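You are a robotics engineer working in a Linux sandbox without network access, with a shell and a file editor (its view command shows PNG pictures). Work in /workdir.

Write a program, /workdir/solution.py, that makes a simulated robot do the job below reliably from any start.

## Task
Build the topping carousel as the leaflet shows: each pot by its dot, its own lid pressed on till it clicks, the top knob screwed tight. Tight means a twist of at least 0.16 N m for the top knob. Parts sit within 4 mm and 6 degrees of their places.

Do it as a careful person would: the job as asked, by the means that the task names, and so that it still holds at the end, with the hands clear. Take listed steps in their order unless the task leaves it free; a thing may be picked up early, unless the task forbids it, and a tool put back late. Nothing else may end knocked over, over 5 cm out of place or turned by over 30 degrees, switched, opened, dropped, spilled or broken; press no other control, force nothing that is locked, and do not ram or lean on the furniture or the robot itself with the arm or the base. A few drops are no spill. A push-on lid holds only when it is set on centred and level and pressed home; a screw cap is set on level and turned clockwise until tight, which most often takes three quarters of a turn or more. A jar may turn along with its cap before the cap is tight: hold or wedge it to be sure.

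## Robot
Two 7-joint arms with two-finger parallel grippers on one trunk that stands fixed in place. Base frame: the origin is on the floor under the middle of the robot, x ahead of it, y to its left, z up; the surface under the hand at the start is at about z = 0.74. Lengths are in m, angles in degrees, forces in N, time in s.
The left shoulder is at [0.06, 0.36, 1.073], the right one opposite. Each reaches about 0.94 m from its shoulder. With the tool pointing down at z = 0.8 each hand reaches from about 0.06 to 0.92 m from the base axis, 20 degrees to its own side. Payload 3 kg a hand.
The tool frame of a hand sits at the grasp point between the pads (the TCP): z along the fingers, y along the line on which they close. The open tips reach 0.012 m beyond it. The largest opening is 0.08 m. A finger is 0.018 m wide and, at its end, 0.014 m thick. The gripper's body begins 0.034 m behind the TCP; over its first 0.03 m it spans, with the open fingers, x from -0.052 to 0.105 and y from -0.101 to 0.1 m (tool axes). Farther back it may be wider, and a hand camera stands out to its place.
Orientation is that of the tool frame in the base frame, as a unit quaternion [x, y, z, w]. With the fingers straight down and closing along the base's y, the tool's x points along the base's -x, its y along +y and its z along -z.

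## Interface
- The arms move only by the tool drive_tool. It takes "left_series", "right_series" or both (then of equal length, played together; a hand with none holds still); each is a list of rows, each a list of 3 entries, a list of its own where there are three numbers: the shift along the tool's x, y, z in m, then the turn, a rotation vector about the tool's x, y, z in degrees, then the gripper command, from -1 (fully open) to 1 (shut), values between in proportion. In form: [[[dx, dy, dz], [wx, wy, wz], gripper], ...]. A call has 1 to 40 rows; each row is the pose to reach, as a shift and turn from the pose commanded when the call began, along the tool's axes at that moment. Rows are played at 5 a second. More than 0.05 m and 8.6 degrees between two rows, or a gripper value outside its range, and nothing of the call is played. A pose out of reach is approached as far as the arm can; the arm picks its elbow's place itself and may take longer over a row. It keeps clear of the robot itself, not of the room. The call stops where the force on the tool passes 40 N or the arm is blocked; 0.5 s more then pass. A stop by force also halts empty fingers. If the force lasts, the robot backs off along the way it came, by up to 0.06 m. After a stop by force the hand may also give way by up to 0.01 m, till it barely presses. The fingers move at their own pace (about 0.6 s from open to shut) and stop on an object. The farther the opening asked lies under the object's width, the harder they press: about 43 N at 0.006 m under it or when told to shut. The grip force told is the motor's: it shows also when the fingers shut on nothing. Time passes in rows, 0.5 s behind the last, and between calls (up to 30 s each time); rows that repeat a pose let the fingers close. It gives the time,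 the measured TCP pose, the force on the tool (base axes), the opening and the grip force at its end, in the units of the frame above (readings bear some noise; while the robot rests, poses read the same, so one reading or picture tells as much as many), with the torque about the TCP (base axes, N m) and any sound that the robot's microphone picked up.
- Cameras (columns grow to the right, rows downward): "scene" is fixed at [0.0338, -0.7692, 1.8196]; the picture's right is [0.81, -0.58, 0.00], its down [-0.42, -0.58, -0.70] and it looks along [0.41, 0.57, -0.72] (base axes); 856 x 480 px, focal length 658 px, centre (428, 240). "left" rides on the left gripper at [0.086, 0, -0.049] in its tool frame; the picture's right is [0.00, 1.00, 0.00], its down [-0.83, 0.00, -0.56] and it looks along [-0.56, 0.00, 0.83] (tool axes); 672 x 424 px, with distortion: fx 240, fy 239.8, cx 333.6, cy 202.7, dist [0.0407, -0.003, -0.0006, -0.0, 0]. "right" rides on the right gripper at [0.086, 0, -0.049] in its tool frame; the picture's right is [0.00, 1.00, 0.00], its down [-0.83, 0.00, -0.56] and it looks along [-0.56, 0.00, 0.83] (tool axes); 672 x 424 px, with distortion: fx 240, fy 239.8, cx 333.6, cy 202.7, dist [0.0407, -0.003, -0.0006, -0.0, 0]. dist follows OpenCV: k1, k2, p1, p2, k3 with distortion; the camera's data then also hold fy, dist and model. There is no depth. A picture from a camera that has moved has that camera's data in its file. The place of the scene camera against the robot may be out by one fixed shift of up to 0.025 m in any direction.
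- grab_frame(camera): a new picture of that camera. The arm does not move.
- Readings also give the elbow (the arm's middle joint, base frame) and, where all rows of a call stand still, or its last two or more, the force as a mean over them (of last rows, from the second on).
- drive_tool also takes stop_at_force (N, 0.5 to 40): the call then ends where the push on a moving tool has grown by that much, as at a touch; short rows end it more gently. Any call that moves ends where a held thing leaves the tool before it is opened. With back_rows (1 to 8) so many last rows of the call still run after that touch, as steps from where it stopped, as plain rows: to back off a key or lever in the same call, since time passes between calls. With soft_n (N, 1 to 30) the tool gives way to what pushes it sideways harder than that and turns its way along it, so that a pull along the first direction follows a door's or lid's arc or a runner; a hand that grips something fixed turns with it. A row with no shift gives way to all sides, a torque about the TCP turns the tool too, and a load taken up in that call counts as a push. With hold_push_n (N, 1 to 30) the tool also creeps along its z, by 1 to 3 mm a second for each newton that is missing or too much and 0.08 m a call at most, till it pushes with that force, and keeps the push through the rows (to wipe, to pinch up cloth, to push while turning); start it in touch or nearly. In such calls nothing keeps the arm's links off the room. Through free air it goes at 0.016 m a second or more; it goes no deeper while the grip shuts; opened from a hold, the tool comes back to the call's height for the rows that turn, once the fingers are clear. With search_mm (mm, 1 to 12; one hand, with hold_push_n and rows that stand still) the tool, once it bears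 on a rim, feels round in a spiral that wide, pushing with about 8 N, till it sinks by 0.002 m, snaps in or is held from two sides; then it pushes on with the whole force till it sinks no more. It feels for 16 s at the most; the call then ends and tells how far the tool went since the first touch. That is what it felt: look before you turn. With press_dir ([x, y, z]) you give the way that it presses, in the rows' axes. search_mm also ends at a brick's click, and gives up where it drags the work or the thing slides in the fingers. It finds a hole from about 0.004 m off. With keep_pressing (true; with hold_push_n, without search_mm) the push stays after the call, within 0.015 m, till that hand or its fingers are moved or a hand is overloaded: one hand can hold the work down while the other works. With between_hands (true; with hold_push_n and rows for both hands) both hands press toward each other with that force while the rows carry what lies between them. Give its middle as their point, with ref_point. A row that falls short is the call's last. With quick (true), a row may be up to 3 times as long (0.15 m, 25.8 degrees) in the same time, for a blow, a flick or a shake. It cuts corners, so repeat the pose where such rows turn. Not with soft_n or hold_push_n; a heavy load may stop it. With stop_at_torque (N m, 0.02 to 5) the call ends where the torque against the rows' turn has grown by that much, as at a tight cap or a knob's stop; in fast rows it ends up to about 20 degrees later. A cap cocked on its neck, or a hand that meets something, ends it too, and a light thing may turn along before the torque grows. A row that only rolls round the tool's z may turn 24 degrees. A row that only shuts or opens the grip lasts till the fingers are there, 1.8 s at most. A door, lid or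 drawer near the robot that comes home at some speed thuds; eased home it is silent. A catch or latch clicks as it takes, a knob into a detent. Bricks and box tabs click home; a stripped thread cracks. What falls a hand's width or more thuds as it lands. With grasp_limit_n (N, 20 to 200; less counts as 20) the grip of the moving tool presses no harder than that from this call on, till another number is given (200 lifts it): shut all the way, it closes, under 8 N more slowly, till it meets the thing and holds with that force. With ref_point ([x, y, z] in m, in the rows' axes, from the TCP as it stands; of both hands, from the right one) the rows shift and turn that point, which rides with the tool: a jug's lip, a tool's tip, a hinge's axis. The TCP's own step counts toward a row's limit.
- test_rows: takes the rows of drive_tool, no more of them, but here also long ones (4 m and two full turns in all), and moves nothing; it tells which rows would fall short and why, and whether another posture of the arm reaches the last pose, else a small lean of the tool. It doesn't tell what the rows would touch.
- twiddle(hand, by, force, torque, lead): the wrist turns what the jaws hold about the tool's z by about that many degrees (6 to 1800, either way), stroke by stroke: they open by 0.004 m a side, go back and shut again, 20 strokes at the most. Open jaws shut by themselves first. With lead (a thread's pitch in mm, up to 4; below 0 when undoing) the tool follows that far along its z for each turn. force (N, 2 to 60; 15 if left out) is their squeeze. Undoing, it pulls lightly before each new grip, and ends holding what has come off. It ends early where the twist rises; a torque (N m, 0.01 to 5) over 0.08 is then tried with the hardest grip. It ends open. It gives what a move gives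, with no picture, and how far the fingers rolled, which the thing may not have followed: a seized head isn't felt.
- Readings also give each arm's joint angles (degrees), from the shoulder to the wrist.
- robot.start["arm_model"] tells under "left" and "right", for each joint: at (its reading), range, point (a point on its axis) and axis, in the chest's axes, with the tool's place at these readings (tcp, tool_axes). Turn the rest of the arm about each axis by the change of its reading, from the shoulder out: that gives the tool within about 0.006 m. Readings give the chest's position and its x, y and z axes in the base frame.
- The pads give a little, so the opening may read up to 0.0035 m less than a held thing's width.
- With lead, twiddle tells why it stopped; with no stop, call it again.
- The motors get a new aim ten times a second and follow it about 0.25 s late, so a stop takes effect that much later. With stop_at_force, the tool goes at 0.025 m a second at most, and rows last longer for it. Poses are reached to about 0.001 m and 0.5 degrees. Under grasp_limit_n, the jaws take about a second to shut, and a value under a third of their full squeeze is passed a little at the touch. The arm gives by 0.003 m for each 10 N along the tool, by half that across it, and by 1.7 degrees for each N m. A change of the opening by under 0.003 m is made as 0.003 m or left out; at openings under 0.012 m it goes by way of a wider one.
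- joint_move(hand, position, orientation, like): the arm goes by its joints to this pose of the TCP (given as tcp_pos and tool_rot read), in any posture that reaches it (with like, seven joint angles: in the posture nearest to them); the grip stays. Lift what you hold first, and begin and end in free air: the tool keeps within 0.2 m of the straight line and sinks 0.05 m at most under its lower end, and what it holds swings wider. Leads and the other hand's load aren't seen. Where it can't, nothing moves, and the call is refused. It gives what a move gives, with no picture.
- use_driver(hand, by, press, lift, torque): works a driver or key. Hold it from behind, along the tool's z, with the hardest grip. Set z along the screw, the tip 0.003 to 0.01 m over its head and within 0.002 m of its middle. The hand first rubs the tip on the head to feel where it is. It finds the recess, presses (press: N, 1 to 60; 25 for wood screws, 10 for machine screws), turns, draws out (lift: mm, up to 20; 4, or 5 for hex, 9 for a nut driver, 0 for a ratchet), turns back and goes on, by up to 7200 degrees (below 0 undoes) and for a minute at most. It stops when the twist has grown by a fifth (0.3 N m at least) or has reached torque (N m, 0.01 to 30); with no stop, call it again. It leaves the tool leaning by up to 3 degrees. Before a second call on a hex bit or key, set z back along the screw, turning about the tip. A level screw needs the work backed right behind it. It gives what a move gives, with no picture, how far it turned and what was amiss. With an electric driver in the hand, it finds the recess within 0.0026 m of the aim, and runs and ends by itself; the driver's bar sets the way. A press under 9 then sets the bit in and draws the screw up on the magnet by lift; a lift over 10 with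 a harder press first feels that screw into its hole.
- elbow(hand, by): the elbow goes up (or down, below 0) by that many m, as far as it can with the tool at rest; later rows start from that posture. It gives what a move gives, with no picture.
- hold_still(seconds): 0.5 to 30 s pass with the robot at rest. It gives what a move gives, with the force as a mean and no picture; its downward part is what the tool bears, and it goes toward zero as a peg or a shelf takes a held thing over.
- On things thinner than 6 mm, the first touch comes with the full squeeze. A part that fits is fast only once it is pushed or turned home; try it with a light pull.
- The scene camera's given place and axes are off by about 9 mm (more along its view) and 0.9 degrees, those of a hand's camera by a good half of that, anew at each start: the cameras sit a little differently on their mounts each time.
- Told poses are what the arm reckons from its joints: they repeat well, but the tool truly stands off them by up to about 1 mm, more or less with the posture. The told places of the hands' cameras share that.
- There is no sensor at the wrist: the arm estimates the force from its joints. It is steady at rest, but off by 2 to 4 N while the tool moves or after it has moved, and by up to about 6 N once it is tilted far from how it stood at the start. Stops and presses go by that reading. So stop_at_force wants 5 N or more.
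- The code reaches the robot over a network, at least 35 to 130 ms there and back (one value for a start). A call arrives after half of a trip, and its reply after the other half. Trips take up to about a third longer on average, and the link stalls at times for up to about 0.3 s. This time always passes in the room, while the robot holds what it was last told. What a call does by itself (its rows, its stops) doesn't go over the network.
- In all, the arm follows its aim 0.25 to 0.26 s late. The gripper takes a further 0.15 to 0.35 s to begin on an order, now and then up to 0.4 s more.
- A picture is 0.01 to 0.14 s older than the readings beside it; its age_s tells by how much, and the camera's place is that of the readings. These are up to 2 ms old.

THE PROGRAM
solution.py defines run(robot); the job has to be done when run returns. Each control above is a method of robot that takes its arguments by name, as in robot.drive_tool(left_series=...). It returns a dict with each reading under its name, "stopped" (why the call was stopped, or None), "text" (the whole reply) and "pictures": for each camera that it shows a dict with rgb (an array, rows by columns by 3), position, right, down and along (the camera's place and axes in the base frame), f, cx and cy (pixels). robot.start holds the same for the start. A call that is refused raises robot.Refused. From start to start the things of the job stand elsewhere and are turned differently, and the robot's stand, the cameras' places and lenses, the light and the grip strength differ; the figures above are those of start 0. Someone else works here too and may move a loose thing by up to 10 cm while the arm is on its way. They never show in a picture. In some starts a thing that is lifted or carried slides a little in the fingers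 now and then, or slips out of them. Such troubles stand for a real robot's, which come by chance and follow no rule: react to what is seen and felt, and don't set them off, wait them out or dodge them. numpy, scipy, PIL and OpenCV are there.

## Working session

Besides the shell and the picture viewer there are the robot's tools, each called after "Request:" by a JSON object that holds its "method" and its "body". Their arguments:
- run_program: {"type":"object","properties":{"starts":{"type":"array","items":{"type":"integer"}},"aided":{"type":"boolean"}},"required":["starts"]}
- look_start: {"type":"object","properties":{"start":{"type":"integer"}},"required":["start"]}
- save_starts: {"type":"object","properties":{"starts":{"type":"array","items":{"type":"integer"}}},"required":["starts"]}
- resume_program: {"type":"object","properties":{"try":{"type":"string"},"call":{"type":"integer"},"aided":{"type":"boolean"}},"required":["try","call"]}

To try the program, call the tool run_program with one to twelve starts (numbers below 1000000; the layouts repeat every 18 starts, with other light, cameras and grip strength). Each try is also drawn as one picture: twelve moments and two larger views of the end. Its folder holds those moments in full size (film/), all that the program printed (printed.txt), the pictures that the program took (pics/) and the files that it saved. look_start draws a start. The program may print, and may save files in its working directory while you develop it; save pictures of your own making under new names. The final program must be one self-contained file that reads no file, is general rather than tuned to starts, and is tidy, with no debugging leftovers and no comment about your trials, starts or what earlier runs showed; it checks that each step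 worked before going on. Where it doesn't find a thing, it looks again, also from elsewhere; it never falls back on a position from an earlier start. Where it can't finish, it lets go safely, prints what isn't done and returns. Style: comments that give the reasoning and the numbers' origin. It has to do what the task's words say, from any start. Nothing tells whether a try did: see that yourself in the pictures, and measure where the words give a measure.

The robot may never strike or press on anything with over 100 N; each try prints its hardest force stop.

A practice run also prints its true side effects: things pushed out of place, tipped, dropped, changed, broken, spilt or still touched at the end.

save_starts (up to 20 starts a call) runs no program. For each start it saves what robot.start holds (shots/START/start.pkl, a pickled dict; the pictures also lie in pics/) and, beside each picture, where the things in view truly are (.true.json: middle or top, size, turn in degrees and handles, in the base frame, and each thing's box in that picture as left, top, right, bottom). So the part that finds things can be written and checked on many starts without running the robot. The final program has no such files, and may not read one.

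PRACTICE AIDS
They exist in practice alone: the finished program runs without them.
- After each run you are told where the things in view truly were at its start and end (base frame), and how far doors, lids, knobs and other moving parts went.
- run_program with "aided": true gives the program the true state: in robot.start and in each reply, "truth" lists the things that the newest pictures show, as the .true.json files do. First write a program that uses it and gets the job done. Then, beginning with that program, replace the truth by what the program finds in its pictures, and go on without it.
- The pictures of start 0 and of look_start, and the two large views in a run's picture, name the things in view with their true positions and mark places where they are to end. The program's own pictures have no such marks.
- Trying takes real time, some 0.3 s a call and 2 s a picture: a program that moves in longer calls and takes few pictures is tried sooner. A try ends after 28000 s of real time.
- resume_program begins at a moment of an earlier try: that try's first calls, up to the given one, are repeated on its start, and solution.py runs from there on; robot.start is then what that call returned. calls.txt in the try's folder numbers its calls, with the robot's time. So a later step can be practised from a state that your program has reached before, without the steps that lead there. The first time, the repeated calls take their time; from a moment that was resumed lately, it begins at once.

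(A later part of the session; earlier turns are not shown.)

```bash
cd /workdir; cat dev/src/40_* dev/src/50_*
```

```text
# ---------------------------------------------------------------------------- moving

# Where a hand waits while the other one works, and its yaw there.
PARKING = {"left": (np.array([0.33, 0.47, 1.15]), 0), "right": (np.array([0.33, -0.55, 1.15]), -20)}


class Chain:
    """An arm's joints, to judge poses before the arm is sent there."""

    def __init__(self, model, chest):
        self.at, self.range = np.radians(model["at"]), np.array(model["range"], float)
        self.points = np.array(model["point"]) + chest
        self.axes = np.array(model["axis"]) / np.linalg.norm(model["axis"], axis=1)[:, None]
        self.cross = np.cross(np.eye(3), self.axes[:, None])
        self.tcp = np.array(model["tcp"]) + chest
        self.tool = Rotation.from_matrix(np.transpose(model["tool_axes"])).as_matrix()
        self.shoulder, self.sense = self.points[0], -np.sign(self.axes[0, 2])

    def forward(self, angles):
        turn, shift = np.tile(np.eye(3), (len(angles), 1, 1)), np.zeros((len(angles), 3))
        points, axes = [], []
        for point, axis, cross, angle in zip(self.points, self.axes, self.cross, (angles - self.at).T):
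            points.append(turn @ point + shift)
            axes.append(turn @ axis)
            angle = angle[:, None, None]
            turn = turn @ (np.eye(3) + np.sin(angle) * cross + (1 - np.cos(angle)) * (cross @ cross))
            shift = points[-1] - turn @ point
        return turn @ self.tcp + shift, turn @ self.tool, np.stack(points, 1), np.stack(axes, 1)

    def solve(self, tcps, yaws, tools):
        """How strained the arm is at each pose (infinite if out of reach), and its joints'
        angles there, with the elbow straight up."""
        azimuth = np.arctan2(*(tcps - self.shoulder).T[1::-1])
        angles = np.tile(np.radians([0, 30, 0, 110, 0, 50, 0]), (len(tcps), 1))
        angles[:, 0], angles[:, 6] = -self.sense * azimuth, self.sense * (np.radians(yaws) - azimuth)
        for damping in [1e-3] * 7 + [3e-5] * 7:
            tcp, tool, points, axes = self.forward(angles)
            # A radian counts as 0.2 m, the length of hand and wrist.
            twist = Rotation.from_matrix(tools @ tool.transpose(0, 2, 1)).as_rotvec()
            error = np.c_[tcps - tcp, 0.2 * twist]
            slopes = np.concatenate([np.cross(axes, tcp[:, None] - points), 0.2 * axes], 2)
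            slopes[:, 2] = 0
            normal = slopes.transpose(0, 2, 1) @ slopes + damping * np.eye(6)
            change = (slopes @ np.linalg.solve(normal, error[..., None]))[..., 0]
            angles += change / np.maximum(1, abs(change).max(1) / 0.4)[:, None]
            angles[:, 3] = np.maximum(angles[:, 3], np.radians(28))
        angles = np.degrees(angles)
        # The controller stops stretching 27 degrees short of the elbow's end. Elsewhere it may
        # pick a slightly different posture, so strain begins well before a joint's end.
        spare = np.minimum(angles - self.range[:, 0] - [8, 8, 0, 28, 8, 8, 8], self.range[:, 1] - angles - 8)
        strain = (np.maximum([37, 27, 0, 28, 37, 32, 39] - spare, 0) ** 2).sum(1) / 25 ** 2
        feasible = (np.linalg.norm(error, axis=1) < 0.002) & (spare > 0).all(1)
        return np.where(feasible, strain, np.inf), angles


class Arm:
    """One arm. Rows count from the pose last commanded, which no reply tells, so it is
    tracked here as the aim."""

    def __init__(self, robot, side):
        self.robot, self.side = robot, side
        self.chain = Chain(robot.start["arm_model"][side], np.array(robot.start["chest position"]))
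        self.heard, self.parked = "", False
        # The other arm's shoulder and the middle of its parked hand.
        self.neighbour = np.array([self.chain.shoulder * [1, -1, 1],
                                   PARKING["right" if side == "left" else "left"][0] + 0.08 * UP])
        # The thing in the fingers: its place and axes in the tool frame, and the opening on it.
        self.held = self.hold = self.span = None
        self.read(robot.start)
        self.aim, self.aim_tool, self.opening = self.tcp, self.tool, OPEN
        picture = robot.start["pictures"].get(side) or self.picture()
        self.camera = Camera(picture, self.tcp, self.tool)

    def read(self, reply):
        self.tcp = np.array(reply[f"{self.side}_tcp_pos"])
        self.tool = Rotation.from_quat(reply[f"{self.side}_tool_rot"]).as_matrix()
        self.width = reply[f"{self.side}_width"]
        self.force = np.array(reply[f"{self.side}_contact_force"])
        self.joints = reply[f"{self.side}_joint angles"]
        self.heard += str(reply.get("heard") or "")
        if self.held:
            self.held.pos = self.tcp + self.tool @ self.hold[0]
            self.held.rot = self.tool @ self.hold[1]

    def take(self, thing):
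        """From now on the thing rides with the tool, as it lies now."""
        self.held, self.span = thing, self.width
        self.hold = (thing.pos - self.tcp) @ self.tool, self.tool.T @ thing.rot

    def load(self):
        """Points on the held thing, in the tool frame."""
        return self.hold[0] + self.held.shape.skin @ self.hold[1].T if self.held else np.zeros((0, 3))

    def tcp_for(self, place, tool=None):
        """Where the TCP has to be to put the held thing's underside at this place."""
        return place - (self.aim_tool if tool is None else tool) @ self.hold[0]

    def picture(self):
        return self.robot.grab_frame(camera=self.side)["pictures"][self.side]

    def look(self):
        return View(self.picture(), self.camera, self.width)

    def angles(self):
        """Yaw and pitch of the aim. The yaw counts on past 180 as the last joint does."""
        rough = bearing(self.aim - self.chain.shoulder) + self.chain.sense * self.joints[6]
        yaw = rough + wrap(bearing(self.aim_tool[:, 1]) - 90 - rough)
        return yaw, np.degrees(np.arcsin(self.aim_tool[:, 2] @ heading(yaw)))

    def order(self, control, **arguments):
        try:
            reply = getattr(self.robot, control)(**arguments)
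        except self.robot.Refused as refusal:
            raise Trouble(f"the robot refused: {refusal}") from refusal
        self.read(reply)
        return reply

    def move(self, place=None, yaw=None, pitch=None, opening=None, step=0.045, rest=0, via=(), **options):
        """Go in straight lines, then stay for some rows. True if a touch ended the move."""
        start = np.array([*self.aim, *self.angles()])
        goal = start.copy()
        for part, value in ((slice(3), place), (3, yaw), (4, pitch)):
            goal[part] = start[part] if value is None else value
        self.opening = self.opening if opening is None else opening
        self.parked = False
        poses = []
        for a, b in itertools.pairwise([start, *via, goal]):
            # A row may turn 8.6 degrees; 7 leaves room to take out a small sideways lean.
            count = int(max(np.linalg.norm((b - a)[:3]) / step, np.linalg.norm((b - a)[3:]) / 7)) + 1
            poses.extend(np.linspace(a, b, count + 1)[1:])
        poses = np.array(poses + [goal] * rest)
        while len(poses):
            # A call takes 40 rows, and its turns have to stay under half a turn.
            count = (np.linalg.norm(poses[:40, 3:] - poses[0, 3:], axis=1) < 150).sum()
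            if self.play(poses[:count], options):
                return True
            poses = poses[count:]
        return False

    def play(self, poses, options):
        origin, tools = self.aim, tool_rotation(poses[:, 3], poses[:, 4])
        turns = Rotation.from_matrix(self.aim_tool.T @ tools).as_rotvec(degrees=True)
        grip = float(np.clip(1 - 2 * self.opening / OPEN, -1, 1))
        rows = [[shift.tolist(), turn.tolist(), grip]
                for shift, turn in zip((poses[:, :3] - origin) @ self.aim_tool, turns)]
        reply = self.order("drive_tool", **{f"{self.side}_series": rows}, **options)
        note(self, reply, poses[-1], options)  # DBG
        stopped = reply["stopped"]
        short = "out of reach" in reply["text"] and np.linalg.norm(self.tcp - poses[-1, :3]) > 0.003
        self.aim, self.aim_tool = poses[-1, :3], tools[-1]
        if stopped and "row's line" in stopped:
            along = (self.aim - origin) / (np.linalg.norm(self.aim - origin) + 1e-9)
            self.aim = origin + along * (along @ (self.tcp - origin))
        elif stopped or short or "search_mm" in options:
            self.aim, self.aim_tool = self.tcp, self.tool
        else:
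            self.follow_reading()
        if self.held and self.width < self.span - 0.006:
            self.held.doubted, self.held = True, None
            raise Trouble("it slipped out of the fingers")
        if short:
            raise Trouble("a pose was out of reach")
        if stopped and not options:
            raise Trouble(stopped)
        return bool(stopped)

    def straighten(self, place, yaw):
        """Go there by the joints and end with the elbow up. Under rows it wanders round, and
        near the shoulder it can flip over, until a joint is at its end."""
        tool = tool_rotation([yaw], [0])
        angles = self.chain.solve(np.array([place]), [yaw], tool)[1][0]
        self.order("joint_move", hand=self.side, position=list(place), like=angles.tolist(),
                   orientation=Rotation.from_matrix(tool[0]).as_quat().tolist())
        self.aim, self.aim_tool = np.array(place), tool[0]
        self.follow_reading()
        note("straighten", self.side, self.joints)  # DBG

    def follow_reading(self):
        """The tool scatters by 0.5 mm about the commanded pose, so a reading corrects the aim
        only in part, unless they differ by much more, as they do after a push."""
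        gap = self.tcp - self.aim
        turn = Rotation.from_matrix(self.tool @ self.aim_tool.T).as_rotvec()
        self.aim = self.aim + gap * (1 if np.linalg.norm(gap) > 0.003 else 0.15)
        turn *= 1 if np.linalg.norm(turn) > np.radians(2) else 0.15
        self.aim_tool = Rotation.from_rotvec(turn).as_matrix() @ self.aim_tool

    def lower(self, z, step=0.0015, force=6):
        """Lower the held thing's underside to z, or till it touches. Contacts are stiff
        (3.3 N a mm) and a stop comes 0.3 s late, hence the short steps."""
        return self.move(self.tcp_for(at_height(self.aim + self.aim_tool @ self.hold[0], z)),
                         step=step, stop_at_force=force)

    def rise(self, by):
        self.move(self.aim + by * UP, step=0.025, rest=1)

    def twiddle(self, degrees, torque):
        """Turn the knob down its M8 thread (1.25 mm a turn). True if it would go no farther:
        the twist reached that torque, or the pads slipped, as they do from about 0.35 N m on."""
        reply = self.order("twiddle", hand=self.side, by=degrees, force=30, torque=torque, lead=1.25)
        self.aim, self.aim_tool, self.opening = self.tcp, self.tool, self.width
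        note("twiddle", self.tcp, self.width, reply.get("fingers rolled"), reply["stopped"], reply.get("heard"), reply[f"{self.side}_torque"], reply["text"][-200:].split("strokes")[-1].replace("\n", "|"))  # DBG
        stopped = reply["stopped"]
        if stopped and "torque" not in stopped and "too hard" not in stopped:
            raise Trouble(stopped)
        return bool(stopped)

    def let_go(self):
        """Open no wider than it takes: the neighbours are close."""
        self.held = None
        self.move(opening=self.span + CLEARANCE, rest=2)

    def body(self, poses, width):
        """For poses (x, y, z, yaw, pitch): the strain, and points all over hand, load and forearm."""
        tools = tool_rotation(poses[:, 3], poses[:, 4])
        strain, angles = self.chain.solve(poses[:, :3], poses[:, 3], tools)
        joints, axes = self.chain.forward(np.radians(angles))[2:]
        pads_shut = finger_boxes(width - CLEARANCE)[[0, 3]]
        own = np.vstack([surface([*finger_boxes(width), *pads_shut], 0.006), BODY, self.load()])
        back = axes[:, 4] * self.chain.sense
        wrist = np.stack([np.cross(axes[:, 5], back), axes[:, 5], back], 1)
        points = np.hstack([poses[:, None, :3] + own @ tools.transpose(0, 2, 1),
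                            joints[:, 4:5] + FOREARM @ wrist, joints[:, 3:4] + 0.08 * HALF_BALL])
        # Shoulder and hand are each about 0.1 m in radius, and the controller keeps a gap to them.
        near = np.linalg.norm(points[:, ::7, None] - self.neighbour, axis=3).min((1, 2))
        return strain + 8 * ramp(near, 0.2, 0.13), points


# ---------------------------------------------------------------------------- the table

TRAY_SIZES = (0.332, 0.332), (0.332, 0.312)
LEAFLET_HEIGHT, LEAFLET_LEAN = 0.27, 0.52      # it goes back 0.52 m for each m up
YAW_STEP = 10                                  # grips are chosen among yaws this far apart
BERTH = 0.014                                  # a gap this wide counts as wholly safe


class Table:
    """The parts, and the room that there is between them."""

    def __init__(self):
        kinds = [("foot", "white"), ("ring", "black"), ("turntable", "wood"), ("spacer", "black"),
                 ("tier", "wood"), ("knob", "brass"), ("bottle", "green"), ("bottle", "red"),
                 *itertools.product(("pot", "lid"), DOTS)]
        self.things = [Thing(kind, colour) for kind, colour in kinds]
        self["foot"].done = True               # it stays where it stands
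        self.ground = Relief(TABLE_Z)          # the table and the trays' floors
        self.rims, self.leaflet = Relief(0), Relief(0)
        self.right_end, self.left_end, self.far_end = -2.0, 2.0, 2.0
        self.first_yaw = None

    def __getitem__(self, name):
        return next(thing for thing in self.things if thing.name == name)

    def known(self):
        return [thing for thing in self.things if thing.pos is not None]

    def level(self, place):
        return float(self.ground.at(place))

    def footing(self, points):
        """How low the fingers may go."""
        return np.maximum(self.ground.at(points), self.rims.at(points)) + 0.0015

    def rest(self, thing):
        """A fit scatters by 1 mm in height, but nothing reaches into the ground."""
        thing.pos = thing.pos + max(0, self.level(thing.pos) - thing.bottom) * UP

    def base(self):
        """The part of the carousel that shows best where it stands and how it is turned."""
        return self["turntable" if self["turntable"].done else "foot"]

    def is_due(self, thing):
        return all(self[name].done for name in ORDER[:ORDER.index(thing.name)])

    def seat(self, thing):
        """The part that a thing goes onto, the thing's place there, and the height of the
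        rim or tip that it has to get past."""
        if thing.kind == "pot":
            guide = self["turntable"]
            well = WELL_CIRCLE * heading(60 * DOTS.index(thing.colour))
            return guide, guide.to_base(well + 0.0045 * UP), guide.pos[2] + 0.014
        if thing.kind == "lid":
< truncated lines 282-321 >
...     grain = np.zeros(floor.x.shape, np.float32)
        for shade, weight in laid:
            fine, coarse = (cv2.GaussianBlur(np.float32(shade.mean(2)), (0, 0), sigmaX=2, sigmaY=blur)
                            for blur in (0.6, 2.0))
            whole = cv2.erode(np.float32(weight > 0.5), np.ones((9, 9)))
            grain = np.maximum(grain, cv2.medianBlur(abs(fine - coarse), 5) * whole)
        grained = floor.smooth(np.float32(grain > 0.007), 0.012) > 0.5
        across = grained[(floor.x[:, 0] > 0.3) & (floor.x[:, 0] < 0.65)].mean(0) > 0.6
        self.right_end, self.left_end = np.percentile(floor.y[0, across], [0, 100])
        top = self.inland(floor.points) > 0

        # The logarithm of blue over red is about -0.3 to -0.7 on the table, above 0 on a tray.
        cool = (sum((shade[..., 2] - shade[..., 0]) * weight for shade, weight in laid)
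                - 0.1) / (sum(weight for _, weight in laid) + 0.1)
        slate = np.float32(ramp(cool, -0.25, 0.05) * top)
        forms = list(itertools.product(TRAY_SIZES, range(-8, 9)))
        scores = [floor.framed(slate, size, yaw) for size, yaw in forms]
        trays = [(middle, *forms[layer]) for middle, layer in floor.peaks(scores, 2, spacing=0.33, least=0.3)]
        note("trays", [(np.round(t[0], 3), *t[1:], round(float(np.max(scores, 0)[floor.near(t[0], 0.003)].max()), 2)) for t in trays])  # DBG
        for middle, size, yaw in trays:
            # A rim is 0.005 m wide, and its place is known to 0.003 m.
            for relief, more, z in ((self.ground, 0, TABLE_Z + TRAY_FLOOR),
                                    (self.rims, 0.006, TABLE_Z + TRAY_RIM), (self.rims, -0.016, 0)):
                relief.draw(cv2.boxPoints((middle, np.add(size, more), yaw)), z)

        # The leaflet stands behind the trays, 0.2 to 0.4 cooler than the table beside it.
        back = max((cv2.boxPoints(tray)[:, 0].max() for tray in trays), default=self["foot"].pos[0] + 0.15)
        paper = (cool > np.median(cool[:, across], 1)[:, None] + 0.16) & (floor.x > back) & top
        self.far_end = floor.x.max()
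        for patch in self.patches(floor, paper, 0.02):
            front = np.percentile(patch[:, 0], 1)
            sides = np.percentile(patch[patch[:, 0] < front + 0.03, 1], [0, 100]) + [-0.01, 0.01]
            self.far_end = front + LEAFLET_LEAN * LEAFLET_HEIGHT + 0.02
            for rise in np.arange(0, LEAFLET_HEIGHT, 0.01):
                strip = itertools.product((front + LEAFLET_LEAN * rise, self.far_end), sides)
                self.leaflet.draw(np.array(list(strip)), TABLE_Z + rise + 0.01)
            note("leaflet", front, sides)  # DBG
        note("room", self.right_end, self.left_end, self.far_end)  # DBG

    @staticmethod
    def patches(floor, mask, least_area):
        joined = cv2.morphologyEx(np.uint8(mask), cv2.MORPH_CLOSE, np.ones((5, 5)))
        count, labels = cv2.connectedComponents(joined)
        patches = [np.float32(floor.points[labels == i]) for i in range(1, count)]
        return [patch for patch in patches if len(patch) * floor.STEP ** 2 > least_area]

    def inland(self, points):
        """How far places lie from the table's nearest end; its front is at x = 0.25 or nearer."""
        x, y = points[..., 0], points[..., 1]
        return np.min([x - 0.25, self.far_end - x, y - self.right_end, self.left_end - y], 0)

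    def off_walls(self, points):
        """The least gap of each set of points to the walls beyond the left and the far end."""
        return np.minimum(self.left_end + 0.015 - points[..., 1], self.far_end - points[..., 0]).min(-1)

    def relief(self, skip=()):
        """The heights of all that stands on the ground."""
        relief, skip = Relief(self.leaflet.heights), [thing.name for thing in skip if thing]
        pieces = [thing.to_base(piece) for thing in self.known() if thing.name not in skip
                  for piece in thing.shape.pieces]
        for piece in sorted(pieces, key=lambda piece: piece[:, 2].max()):
            relief.draw(piece, piece[:, 2].max())
        return relief

    def judge(self, arm, poses, width, skip=()):
        """For poses (x, y, z, yaw, pitch): the arm's strain, and the least gap to anything on
        the way down to them."""
        strain, points = arm.body(poses, width)
        z, relief, gaps = points[..., 2], self.relief(skip), np.zeros(len(poses))
        clear = np.isfinite(strain) & (z > self.footing(points)).all(1)
        for margin in (0.002, 0.004, 0.006, 0.01, BERTH):
            if clear.any():
                clear[clear] = (z[clear] > relief.widened(margin).at(points[clear]) + margin).all(1)
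                gaps[clear] = margin
        return strain, np.minimum(gaps, self.off_walls(points))

    def free_spots(self, thing, wish, away_from=()):
        """Flat places with room for the thing and the fingers, those near the wish first."""
        bare = np.uint8(self.relief([thing]).heights + self.rims.heights == 0)
        room = Relief(Relief.STEP * cv2.distanceTransform(bare, cv2.DIST_L2, 5))
        spots = np.array(list(itertools.product(np.arange(0.3, 1, 0.02), np.arange(-0.7, 1, 0.02))))
        room = np.minimum(room.at(spots), self.inland(spots) - 0.02) - thing.shape.radius
        cost = np.where(room > 0.01, np.linalg.norm(spots - wish, axis=1) - 3 * np.minimum(room, 0.08), np.inf)
        for place in away_from:
            cost[np.linalg.norm(spots - place[:2], axis=1) < 0.11 + thing.shape.height] = np.inf
        found = []
        while len(found) < 10 and np.isfinite(cost).any():
            spot = spots[cost.argmin()]
            found.append(at_height(spot, self.level(spot)))
            cost[np.linalg.norm(spots - spot, axis=1) < 0.07] = np.inf
        return found

    # ------------------------------------------------------------------------ following things

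    def slack(self, thing):
        """How far a thing may be off, along and about x, y and z."""
        spin = 5 * (thing.kind in FLAT)
        if thing.done or thing.plumb and abs(thing.pos[2] - self.level(thing.pos)) < 0.005:
            return 0.004, 0.004, 0.0015, 0, 0, spin
        return 0.004, 0.004, 0.003, 4, 4, 4

    def confirm(self, views, thing, span, slack=None, turns=(0,), lifts=(0,)):
        """Fit a thing that should be about where it was last known. False if it is not there."""
        before = thing.pos, thing.rot
        align(views, thing, span, self.known(), turns, lifts, step=max(0.0015, span / 25))
        adjust(views, [thing], slack or self.slack(thing), self.known())
        edges, colour = evidence(views, thing, self.known())
        note("confirm", thing.name, thing.pos, ((thing.pos - before[0]) * 1000).round(1), "yaw %.1f tilt %.1f e %.2f c %.2f" % (thing.yaw, thing.tilt, edges, colour))  # DBG
        if edges > SEEN + 0.1 * (colour < 0.3):     # colours fade in the hand's shadow
            thing.doubted = False
            return True
        thing.pos, thing.rot = before
        return False

    def confirm_base(self, views):
        """Follow the carousel: its turntable spins at a touch, and the whole may be moved."""
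        base = self.base()
        pos, rot = base.pos, base.rot
        spins = base.kind == "turntable"
        slack = (0.004, 0.004, 0, 0, 0, 5 * spins)
        for span, turns in ((0.005, range(-6, 7, 2)), (0.11, range(-30, 30, 4))):
            if self.confirm(views, base, span, slack, turns if spins else (0,)):
                break
        else:
            return False
        if spins:
            self.read_dots(views)
        self["foot"].doubted = False
        turn = base.rot @ rot.T
        for thing in self.known():
            if thing.done and thing is not base:
                thing.pos, thing.rot = base.pos + turn @ (thing.pos - pos), turn @ thing.rot
        return True

    def watch(self, view, skip=()):
        """Mark loose things that lie in plain view and yet show neither edges nor colour there."""
        for thing in self.known():
            loose = not thing.done or thing.kind in ("pot", "bottle")
            steep = apart(view.eye, thing.pos) < 1.5 * (view.eye[2] - thing.top)
            if loose and steep and thing not in skip and thing.in_plain_view(view, self.known()):
                if max(evidence([view], thing, self.known())) < SEEN:
                    note("doubt", thing.name, evidence([view], thing, self.known()))  # DBG
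                    thing.doubted = True

    def search(self, views, things):
        """Find things that stand upright on the ground, anywhere that the views show."""
        floor, trials = Floor(views), []
        for thing in things:
            thing.pos = None
        allowed = (self.inland(floor.points) > 0) & (self.relief().at(floor.points) < TABLE_Z + 0.01)
        for thing in things:
            for place, yaw in floor.standing(thing, allowed):
                trial = thing.put(at_height(place, self.level(place)), about_z(yaw))
                near = [view for view in views if apart(view.eye, place) < 1.2 * (view.eye[2] - TABLE_Z)]
                turns = {"tier": range(-9, 10, 3), "turntable": range(0, 60, 4)}.get(thing.kind, [0])
                # Shadows draw the colour's peak away from a black part.
                align(near, trial, 0.039 if thing.colour == "black" else 0.018, self.known(), turns, step=0.003)
                align(near, trial, 0.002, self.known(), step=0.001)
                edges, colour = evidence(near, trial, self.known())
                note("  trial", thing.name, trial.pos, "e %.2f c %.2f" % (edges, colour))  # DBG
                if edges > SEEN and colour > 0.3:
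                    trials.append((edges * np.sqrt(colour), thing, trial, near))
        for _, thing, trial, near in sorted(trials, key=lambda entry: -entry[0]):
            clash = any(apart(other.pos, trial.pos) < 0.8 * (other.shape.profile[0, 0] + trial.shape.profile[0, 0])
                        for other in self.known())
            if thing.pos is None and not clash:
                thing.pos, thing.rot, thing.doubted = trial.pos, trial.rot, False
                adjust(near, [thing], self.slack(thing), self.known(), reaches=(2.5, 1.5))
                if thing.kind == "turntable":
                    self.read_dots(near)
                note("found", thing.name, thing.pos, thing.yaw, _)  # DBG

    def merit(self, views, trial, others, surface, least):
        """By how much a pose explains the pictures better than chance would; 0 if its edges match
        by less than least, or nothing bears it. Heavy ballast favours the pose that shows the most."""
        edges, colour = evidence(views, trial, others)
        skin = trial.to_base(trial.shape.skin)
        borne = (skin[:, 2] - surface.at(skin)).min() < 0.006 and trial.bottom > TABLE_Z - 0.004
        merit = (edges - SEEN) * evidence(views, trial, others, ballast=40 * len(views))[0]
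        merit *= 1.3 if trial.plumb else 1     # a fit that is free to lean always does a little better
        note("  trial", trial.name, trial.to_base(trial.shape.height / 2 * UP), "tilt %.0f e %.2f c %.2f m %.3f" % (trial.tilt, edges, colour, merit * ramp(colour, 0.1, 0.4)), borne and self.inland(trial.pos) > 0)  # DBG
        return merit * ramp(colour, 0.1, 0.4) * (edges > least and borne and self.inland(trial.pos) > 0)

    def search_fallen(self, views, thing, least=SEEN):
        """Find a thing that may stand, lie or lean on anything, or have dropped into its seat."""
        def nearest(place):
            return sorted(views, key=lambda view: np.linalg.norm(view.eye - place))[:4]

        # From afar, three kinds look alike at both ends. A lid most likely faces as it did before.
        alike = thing.kind in ("ring", "lid", "spacer")
        facing = thing.rot[:, 2] + UP / 2 if thing.kind == "lid" else UP
        others = [other for other in self.known() if other is not thing]
        surface = Relief(np.maximum(self.relief([thing]).heights, self.ground.heights))
        floor, support = Floor(views), surface.widened(0.006)
        heights = np.where(self.inland(floor.points) > 0, surface.at(floor.points), np.inf)
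        spins = {"tier": range(0, 180, 15), "turntable": range(0, 60, 15)}.get(thing.kind, [0])
        tilts = range(0, 46 if thing.kind in FLAT else 91 if alike else 181, 15)
        turns = [Rotation.from_rotvec(tilt * heading(azimuth), degrees=True).as_matrix() @ about_z(spin)
                 for tilt in tilts for spin in spins for azimuth
                 in np.linspace(0, 360, max(1, round(24 * np.sin(np.radians(tilt)))), endpoint=False)]
        starts = [[thing.put(place - z * turn[:, 2], turn) for turn in turns for _, z in thing.shape.core]
                  for place in floor.blobs(thing, others, heights)]
        if self.is_due(thing):
            starts.insert(0, [thing.put(self.seat(thing)[1], about_z(spin)) for spin in spins])

        self.search(views, [thing])
        best = 0.0 if thing.pos is None else self.merit(nearest(thing.pos), thing, others, support, least)
        for count, poses in enumerate(starts):
            if count > 1 and best > 0.12:      # look-alikes stay under 0.1
                break
            near = nearest(poses[0].pos)
            scores = [align(near, pose, 0.012, others, lifts=np.arange(-0.012, 0.013, 0.004), step=0.003)
                      for pose in poses]
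            for trial in [poses[index] for index in np.argsort(scores)[-8:]]:
                lean = 0 if trial.plumb else 15
                adjust(near, [trial], (0.01, 0.01, 0.01, lean, lean, 15), others, (5, 4, 3, 2, 1.5, 1.5))
                merit = self.merit(near, trial, others, support, least)
                if merit > best:
                    thing.pos, thing.rot, best = trial.pos, trial.rot, merit
        if best <= 0:
            thing.pos = None
            return
        if alike and thing.rot[:, 2] @ facing < 0:
            thing.turn_over()
        if thing.tilt < 4 and abs(thing.pos[2] - self.level(thing.pos)) < 0.004:
            thing.rot = about_z(thing.yaw)
        if thing.kind == "turntable":
            self.read_dots(views)
        note("fallen", thing.name, thing.pos, thing.rot[:, 2], "tilt %.0f m %.3f" % (thing.tilt, best))  # DBG

    def read_dots(self, views):
        """The turntable's outline repeats every 60 degrees; the dots' colours tell its yaw."""
        turntable = self["turntable"]
        dots = turntable.to_base([DOT_CIRCLE * heading(60 * i) + 0.014 * UP for i in range(6)])
        votes = np.zeros((6, 6))
        for view in views:
            shown = view.sees(dots) & turntable.in_the_open(dots, view, self.known())
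            votes += [view.sample(view.paint(colour), view.project(dots)) * shown for colour in DOTS]
        scores = [np.trace(np.roll(votes, -steps, 1)) for steps in range(6)]
        note("dots", np.round(scores, 1))  # DBG
        if max(scores) > scores[0] + 1:
            turntable.rot = turntable.rot @ about_z(60 * np.argmax(scores))
```

```bash
cd /workdir; sed -n 1,330p dev/src/60_*
```

```text
# ---------------------------------------------------------------------------- the job

LOOK_HEIGHT = 1.1        # at this height the hand is clear of everything on the table
HOVER = 0.075            # from this far above a grip the camera sees the part past the fingers
TIGHT = 0.35             # N m: the 0.16 asked, and twice the scatter of the arm's estimate
TRIES = 12

# Pitches at which a part can be put in its place, best first. The spindle stands 0.155 m out of
# the foot, so for the low parts the hand leans and lets it pass between palm and camera.
PITCHES = {"ring": (-40,), "turntable": (-40,), "spacer": (-40,), "knob": (0,), "tier": (0, 15, 30),
           "pot": (0, -15, 15, 30), "lid": (0, -15, 15), "bottle": (0, 20, 30, 42)}
TABLE_PITCHES = (0, 20, -20, 30, -35, 42, -48)
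SHALLOWS = (0, 0.6, 1)
LEAN_RANGE = (-68, 22)   # beyond these pitches the hand meets the table before a low part does
SPINDLE_ROOM = 0.095     # so much of the spindle may stand above the TCP of the leaning hand

# Where to try a seat next, in steps of about its play. A picture tells least about the distance
# along the camera's view, the first axis here.
NUDGES = ((0, 0, 0), (-1, 0, 0), (1, 0, 0), (0, 1, 0), (0, -1, 0), (-2, 0, 0), (-1.3, 1.3, 0), (-1.3, -1.3, 0), (2, 0, 0))

Grip = collections.namedtuple("Grip", "arm yaw pitch shallow end_yaw")


def stand_off(load, pitch):
    """How high the TCP is when the load (points in the tool frame) is down, or the hand nearly."""
    up = tool_rotation(0, pitch)[2]
    return max(-(load @ up).min(), 0.004 - (BODY @ up).min())


def cheapest_lanes(tolls, stride, lane):
    """The way through rows of tolls, from middle lane to middle lane, that costs the least."""
    lanes = np.arange(tolls.shape[1])
    change = abs(lanes - lanes[:, None])
    length = np.where(change <= 2, np.hypot(stride, lane * change), np.inf)
    total, sources = np.where(lanes == lanes.mean(), 0, np.inf), []
    for behind, ahead in itertools.pairwise(tolls):
        options = total + length * (behind + ahead[:, None])
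        sources.append(options.argmin(1))
        total = options.min(1)
    way = [len(lanes) // 2]
    for source in sources[::-1]:
        way.append(source[way[-1]])
    return total[way[0]], way[::-1]


class Job:
    def __init__(self, robot):
        self.table = Table()
        self.arms = [Arm(robot, "left"), Arm(robot, "right")]
        self.tried = collections.defaultdict(list)     # the grips used on each part so far
        self.came_from = []                    # where the held part stood, if on the ground

    # ------------------------------------------------------------------------ getting about

    def route(self, arm, start, goal):
        """Poses between two others that clear everything.

        A load is carried low and round other things rather than over them, so that it
        comes to little harm should it slip.
        """
        table, stride = self.table, 0.022 if arm.held else 0.04
        relief = table.relief([arm.held]).widened(BERTH)
        relief.heights = np.max([relief.heights, table.ground.heights, table.rims.heights], 0)
        count = int(max(apart(start, goal) / stride, np.linalg.norm((goal - start)[3:]) / 7)) + 2
        along = np.linspace(0, 1, count)
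        # A short way with a wide turn may need the hand to draw in, rather than to step aside.
        across = bearing(goal - start) + 90 if apart(start, goal) > 0.15 else bearing(goal[:3] - arm.chain.shoulder)
        aside = np.outer(0.02 * np.arange(-12, 13), [*heading(across), 0, 0])
        ways = []
        for turning in ((0, 1), (0, 0.6), (0.4, 1)):       # turn all the way, early or late
            share = np.column_stack([along] * 3 + [ramp(along, *turning)] * 2)
            poses = ((start + share * (goal - start))[:, None] + aside).reshape(-1, 5)
            strain, points = arm.body(poses, max(arm.width, arm.opening))
            climb = (relief.at(points) + BERTH - points[..., 2]).max(1)
            if arm.held:
                fall = poses[:, 2] + climb - stand_off(arm.load(), start[4]) - TABLE_Z
                tolls = 1 + 40 * fall + 2 * (relief.at(poses) > TABLE_Z + 0.006) + 100 * (table.inland(poses) < 0.05)
            else:
                climb = np.maximum(climb, 0)
                tolls = 1 + 10 * climb
            tolls += 30 * ramp(strain, 1, 5) + 300 * ramp(table.off_walls(points), BERTH, 0)
            poses[:, 2] += climb
            cost, lanes = cheapest_lanes(tolls.reshape(count, -1), max(apart(start, goal) / count, 0.01), 0.02)
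            ways.append((cost, poses.reshape(count, -1, 5)[np.arange(count), lanes]))
            if cost < 2.1 * max(apart(start, goal), 0.01 * count):     # nothing is in the way
                break
        way = min(ways, key=lambda entry: entry[0])[1]
        way[[0, -1], 2] = np.maximum(way[[0, -1], 2], [start[2], goal[2]])
        # Each height holds for the neighbouring poses too, and is reached by a slope.
        steps = np.maximum(abs(np.arange(count) - np.arange(count)[:, None]) - 1, 0)
        way[:, 2] = (way[:, 2] - 1.2 * stride * steps).max(1)
        note("route", arm.side, "cost %.2f top %.3f low %.3f aside %.2f n %d" % (min(w[0] for w in ways), way[:, 2].max(), way[:, 2].min(), abs((way[:, :2] - start[:2]) @ aside[-1, :2]).max() / 0.24, count))  # DBG
        return way

    def travel(self, arm, place, yaw, pitch, opening=None):
        start, goal = np.array([*arm.aim, *arm.angles()]), np.array([*place, yaw, pitch])
        way = self.route(arm, start, goal)
        if opening is not None and arm.aim[2] < way[0, 2] - 0.002:     # get clear before the jaws move
            arm.move(way[0, :3], rest=1)
        # The arm rounds corners, so it rests for a row at the top of a climb or descent.
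        arm.move(place, yaw, pitch, opening, 0.035 if arm.held else 0.048, rest=1, via=[way[0], *way, way[-1]])

    def park(self, arm):
        """Draw a hand back to its own side, out of the other arm's way."""
        place, yaw = PARKING[arm.side]
        if not arm.parked:
            try:
                self.travel(arm, place, yaw, 0)
            except Trouble:
                arm.rise(max(0, LOOK_HEIGHT - arm.aim[2]))
            if abs(arm.joints[2]) > 10 or apart(arm.aim, place) > 0.01:
                arm.straighten(place, yaw)
            arm.parked = True

    def take_turn(self, arm):
        """Park the other hand, and this one too if its elbow has wandered far."""
        for other in self.arms:
            if other is not arm or abs(arm.joints[2]) > 40:
                self.park(other)

    def view_from(self, arm, eye, yaw, pitch):
        """Take a picture with the camera about there; a view cut short is still a view."""
        with contextlib.suppress(Trouble):
            self.travel(arm, eye - tool_rotation(yaw, pitch) @ arm.camera.eye_in_tool, yaw, pitch, OPEN)
        return arm.look()

    def view_of(self, arm, place, distance, yaw, pitch):
        """A picture with this place in its middle, from nearby if the arm can't get just there."""
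        eye = place - distance * tool_rotation(yaw, pitch) @ arm.camera.axes_in_tool[:, 2]
        inward = -heading(bearing(eye - arm.chain.shoulder))
        eyes = eye + np.array([back * inward + rise * UP for rise in (0, 0.05, 0.1, 0.15)
                               for back in (0, 0.05, -0.05, 0.1, -0.1, 0.15, 0.2, 0.25, 0.3)])
        tcps = eyes - tool_rotation(yaw, pitch) @ arm.camera.eye_in_tool
        strain, gaps = self.table.judge(arm, np.c_[tcps - 0.03 * UP, [[yaw, pitch]] * len(tcps)], OPEN)
        cost = np.linalg.norm(eyes - eye, axis=1) + 0.03 * strain + (gaps < BERTH)
        return self.view_from(arm, eyes[cost.argmin()], yaw, pitch) if cost.min() < 1 else arm.look()

    # ------------------------------------------------------------------------ finding things

    def overview(self, arm):
        """Three pictures from high over the arm's half of the table. The fingers hide one
        side of each, so the camera faces three ways."""
        self.take_turn(arm)
        side = arm.chain.sense
        middle = 0.42 if side > 0 else -0.15
        return [self.view_from(arm, np.array([x, middle + side * y, z]), -side * yaw, pitch)
                for x, y, z, yaw, pitch in ((0.52, -0.02, 1.25, 0, -28), (0.62, 0.03, 1.22, 85, -25),
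                                            (0.72, -0.1, 1.2, 160, -30))]

    def calibrate(self, arm, anchor):
        """Learn a camera's tint and seat from views of one large part, and return the views."""
        side, camera = arm.chain.sense, arm.camera
        for _ in range(3):
            camera.forget()
            views = self.overview(arm)
            camera.balance(views)
            self.table.search(views, [anchor])
            if anchor.pos is None:
                continue
            # Close views at other leans tell the camera's shift from its turn.
            sight = anchor.pos + [0, 0 if side > 0 else -0.12, 0.02]
            views += [self.view_of(arm, sight + offset * heading(90 - side * yaw), distance, -side * yaw, pitch)
                      for offset, distance, yaw, pitch in ((0.04, 0.33, 130, -5), (-0.04, 0.3, 70, -38),
                                                           (0.05, 0.33, 30, 5), (-0.05, 0.3, -25, -20))]
            for reaches in ((12, 9, 6, 4), (3, 2, 1.5)):
                adjust(views, [anchor], (0.02, 0.02, 0.002, 0, 0, 5), (), reaches, camera)
            note("seat", arm.side, camera.shift * 1000, Rotation.from_matrix(camera.turn).as_rotvec(degrees=True), np.round([evidence([v], anchor)[0] for v in views], 2))  # DBG
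            # If a view disagrees, the part was moved between the pictures.
            if all(evidence([view], anchor)[0] > 0.3 for view in views if anchor.in_plain_view(view, ())):
                camera.doubt = 0.003
                for view in views:
                    view.refresh()
                return views
        raise Trouble(f"the {anchor.name} is not to be made out")

    def survey(self):
        """Look over the table with each hand, calibrate both cameras and find every part."""
        table, (left, right) = self.table, self.arms
        for arm in self.arms:
            arm.move(at_height(arm.aim, max(arm.aim[2], LOOK_HEIGHT)))
        views = self.calibrate(right, table["foot"]) + self.calibrate(left, table["turntable"])
        table.read_dots(views)
        table.first_yaw = table["turntable"].yaw
        table.read_room(views)
        table.search(views, [thing for thing in table.things if thing.pos is None])
        # With many flat parts on known levels in the fit, the cameras' seats come out better.
        for arm in self.arms:
            own = [view for view in views if view.camera is arm.camera]
            flat = [thing for thing in table.known() if thing.kind not in ("knob", "spacer", "bottle")
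                    and min(apart(view.eye, thing.pos) for view in own) < 0.25]
            for thing in flat:
                thing.pos[2] = table.level(thing.pos)
            adjust(own, flat, (0.004, 0.004, 0, 0, 0, 5), table.known(), (2.5, 2, 1.5, 1.5), arm.camera)
            arm.camera.doubt = 0.0005
            note("seat", arm.side, arm.camera.shift * 1000, Rotation.from_matrix(arm.camera.turn).as_rotvec(degrees=True))  # DBG

    def look_at(self, place):
        """Pictures of a place from three sides, by the nearer hand."""
        arm = min(self.arms, key=lambda arm: apart(arm.chain.shoulder, place))
        self.take_turn(arm)
        facing, side = bearing(place - arm.chain.shoulder), arm.chain.sense
        return [self.view_of(arm, at_height(place, TABLE_Z + 0.03), 0.33, facing - side * yaw, pitch)
                for yaw, pitch in ((-30, -10), (60, -15), (150, -15))]

    def find(self, thing):
        """Look for a thing where it was last known, then over the whole table."""
        note("find", thing.name)  # DBG
        table, was_done = self.table, thing.done
        if thing.kind == "foot":
            if not table.confirm_base(self.look_at(thing.pos)):
                raise Trouble("the carousel is not to be made out")
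            return
        thing.done, place = False, (table.base() if thing.pos is None else thing).pos
        # Look-alikes match by up to 0.45, so a weaker match counts only if the table has no better.
        for least in (0.45, 0.3):
            if thing.pos is None:
                table.search_fallen([view for arm in self.arms for view in self.overview(arm)], thing)
            place = place if thing.pos is None else thing.pos
            views = self.look_at(place)
            if apart(place, table.base().pos) < 0.2 and thing.kind != "turntable":
                table.confirm_base(views)
            table.search_fallen(views, thing, least)
            if thing.pos is not None:
                for view in views:
                    table.watch(view, [thing])
                # A part that has dropped into its seat can stay, unless it has to click or be screwed.
                if table.is_due(thing) and table.seated(thing) and (was_done or thing.kind not in ("lid", "knob")):
                    table.settle(thing)
                break
        thing.doubted = False

    # ------------------------------------------------------------------------ choosing a grip

    def costs(self, arm, tcps, yaws, pitch, width, skip, hover=HOVER):
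        """For each yaw, how awkward it is to come down to a pose (infinite: impossible)."""
        poses = np.c_[tcps + np.zeros((len(yaws), 3)), yaws, np.full(len(yaws), pitch)]
        strain, gaps = self.table.judge(arm, poses, width + CLEARANCE, skip)
        strain += arm.chain.solve(poses[:, :3] + hover * UP, yaws, tool_rotation(yaws, pitch))[0]
        return 0.75 * strain + np.where(gaps > 0, 6 * ramp(gaps, BERTH, 0) ** 2, np.inf)

    def taking(self, thing, arm, yaws, pitch, shallow):
        """The costs of taking a thing. Grips like those that have failed on it cost more."""
        shyness = sum(ramp(abs(yaws - grip.yaw), 50, 0) for grip in self.tried[thing.name]
                      if (grip.arm, grip.pitch) == (arm, pitch))
        return (self.costs(arm, thing.grip_point(yaws, pitch, shallow), yaws, pitch, thing.width, [thing])
                + shyness + 2 * shallow)

    def best_grip(self, thing, goal, pitches, shallows=(0,), turn=(0, YAW_STEP), hover=HOVER, skip=()):
        """The best way to take a thing and set it down at goal with one hand, if there is any."""
        yaws, foot = np.arange(-230.0, 231, YAW_STEP), self.table["foot"]
        end_yaws = yaws + wrap(turn[0], YAW_STEP)
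        turns = end_yaws - yaws[:, None]
        turning = np.where(abs(wrap(turns - turn[0], turn[1])) < 1, abs(turns) / 400, np.inf)
        # Round the spindle, the camera should face the middle: it then sees the whole turntable.
        if 0.03 < apart(foot.pos, goal) < 0.1:
            turning += 0.7 * (1 - np.cos(np.radians(end_yaws - bearing(foot.pos - goal))))
        least, best = np.inf, None
        for shallow, (rank, pitch), arm in itertools.product(shallows, enumerate(pitches), self.arms):
            if 2 * shallow + 0.7 * rank > least:
                continue
            taking = self.taking(thing, arm, yaws, pitch, shallow)
            if np.isinf(taking).all():
                continue
            tcps = thing.put(goal, np.eye(3)).grip_point(end_yaws, pitch, shallow)
            setting = self.costs(arm, tcps, end_yaws, pitch, thing.width, [thing, *skip], hover)
            total = taking[:, None] + setting + turning + 0.7 * rank + 0.3 * arm.parked
            if total.min() < least:
                first, last = np.unravel_index(total.argmin(), total.shape)
                least, best = total.min(), Grip(arm, yaws[first], pitch, shallow, end_yaws[last])
        note("grip", thing.name, best and (round(float(least), 2), best.arm.side, *np.round(best[1:], 1).tolist()))  # DBG
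        return best

    def release_height(self, thing):
        """The lowest that a part's underside gets while it is held."""
        seat = self.table.seat(thing)[1]
        if thing.kind in ("ring", "turntable"):
            return max(seat[2], SPINDLE_TIP - SPINDLE_ROOM - thing.shape.grip[0] - dip(-40))
        return seat[2]

    def hover_height(self, thing):
        """The height of a part's underside from which the camera sees its seat below it."""
        return self.table.seat(thing)[2] + (0.025 if thing.kind in STACK else 0.035)

    def grip_to_seat(self, thing):
        guide, seat, _ = self.table.seat(thing)
        goal = at_height(seat, self.release_height(thing))
        skip = [self.table["foot"]] if thing.kind in STACK else [guide] if thing.kind == "lid" else []
        return self.best_grip(thing, goal, PITCHES[thing.kind], turn=self.table.turn_due(thing),
                              hover=self.hover_height(thing) - goal[2], skip=skip)

    def landing(self, arm, thing, load, yaw, pitch, spots):
        """The first spot where the hand can set a load down at this pitch, and the yaw for it."""
        yaws = yaw + np.arange(-180, 181, YAW_STEP)
        for spot in spots:
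            tcp = spot + (stand_off(load, pitch) + 0.003) * UP
            cost = self.costs(arm, tcp, yaws, pitch, thing.width, [thing])
            if cost.min() < 5:
                return spot, yaws[np.argmin(cost + abs(yaws - yaw) / 200)]
        return None

    def move_aside(self, thing, away_from=()):
        """Set a thing on a free spot: away from some places, or else one from which it can go
        to its seat."""
        if not self.best_grip(thing, thing.pos, TABLE_PITCHES, SHALLOWS):
            return False
        middle = thing.pos[1] if away_from else (thing.pos[1] + self.table["foot"].pos[1]) / 2
        for spot in self.table.free_spots(thing, (0.45, middle), away_from):
            if away_from or self.grip_to_seat(thing.put(spot, thing.rot)):
                if grip := self.best_grip(thing, spot, TABLE_PITCHES, SHALLOWS):
                    self.pick(thing, grip)
                    self.set_down(grip.arm, spot, grip.end_yaw, grip.pitch)
                    return True
        return False

    def stand_up(self, thing, away_from=()):
        """Grip a fallen or leaning thing across its axis and turn it upright by pitching the hand.

        The hand pitches through 90 degrees at the most, so a thing that lies on its head
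        goes onto its side first; one that is hemmed in is first moved as it lies.
        """
        axis, options = thing.rot[:, 2], []
        yaws = wrap(bearing(axis), YAW_STEP) + np.arange(-230, 231, YAW_STEP)
        yaws = np.array([yaw for yaw in yaws if abs(axis @ heading(yaw + 90)) < 0.2])
        # A thing rights itself from well within the lean at which it would topple.
        play = 0.6 * np.degrees(np.arctan2(thing.shape.profile[0, 0], thing.shape.height / 2))
        for arm, pitch, shallow in itertools.product(self.arms, (LEAN_RANGE[1], 10, -5, -20, -45), SHALLOWS):
            for yaw, cost in zip(yaws, self.taking(thing, arm, yaws, pitch, shallow)):
                lean = np.degrees(np.arctan2(axis @ heading(yaw), axis[2]))
                cost += 15 * abs(axis @ heading(yaw + 90))
                for aim in (0, -90, 90, 180):
```

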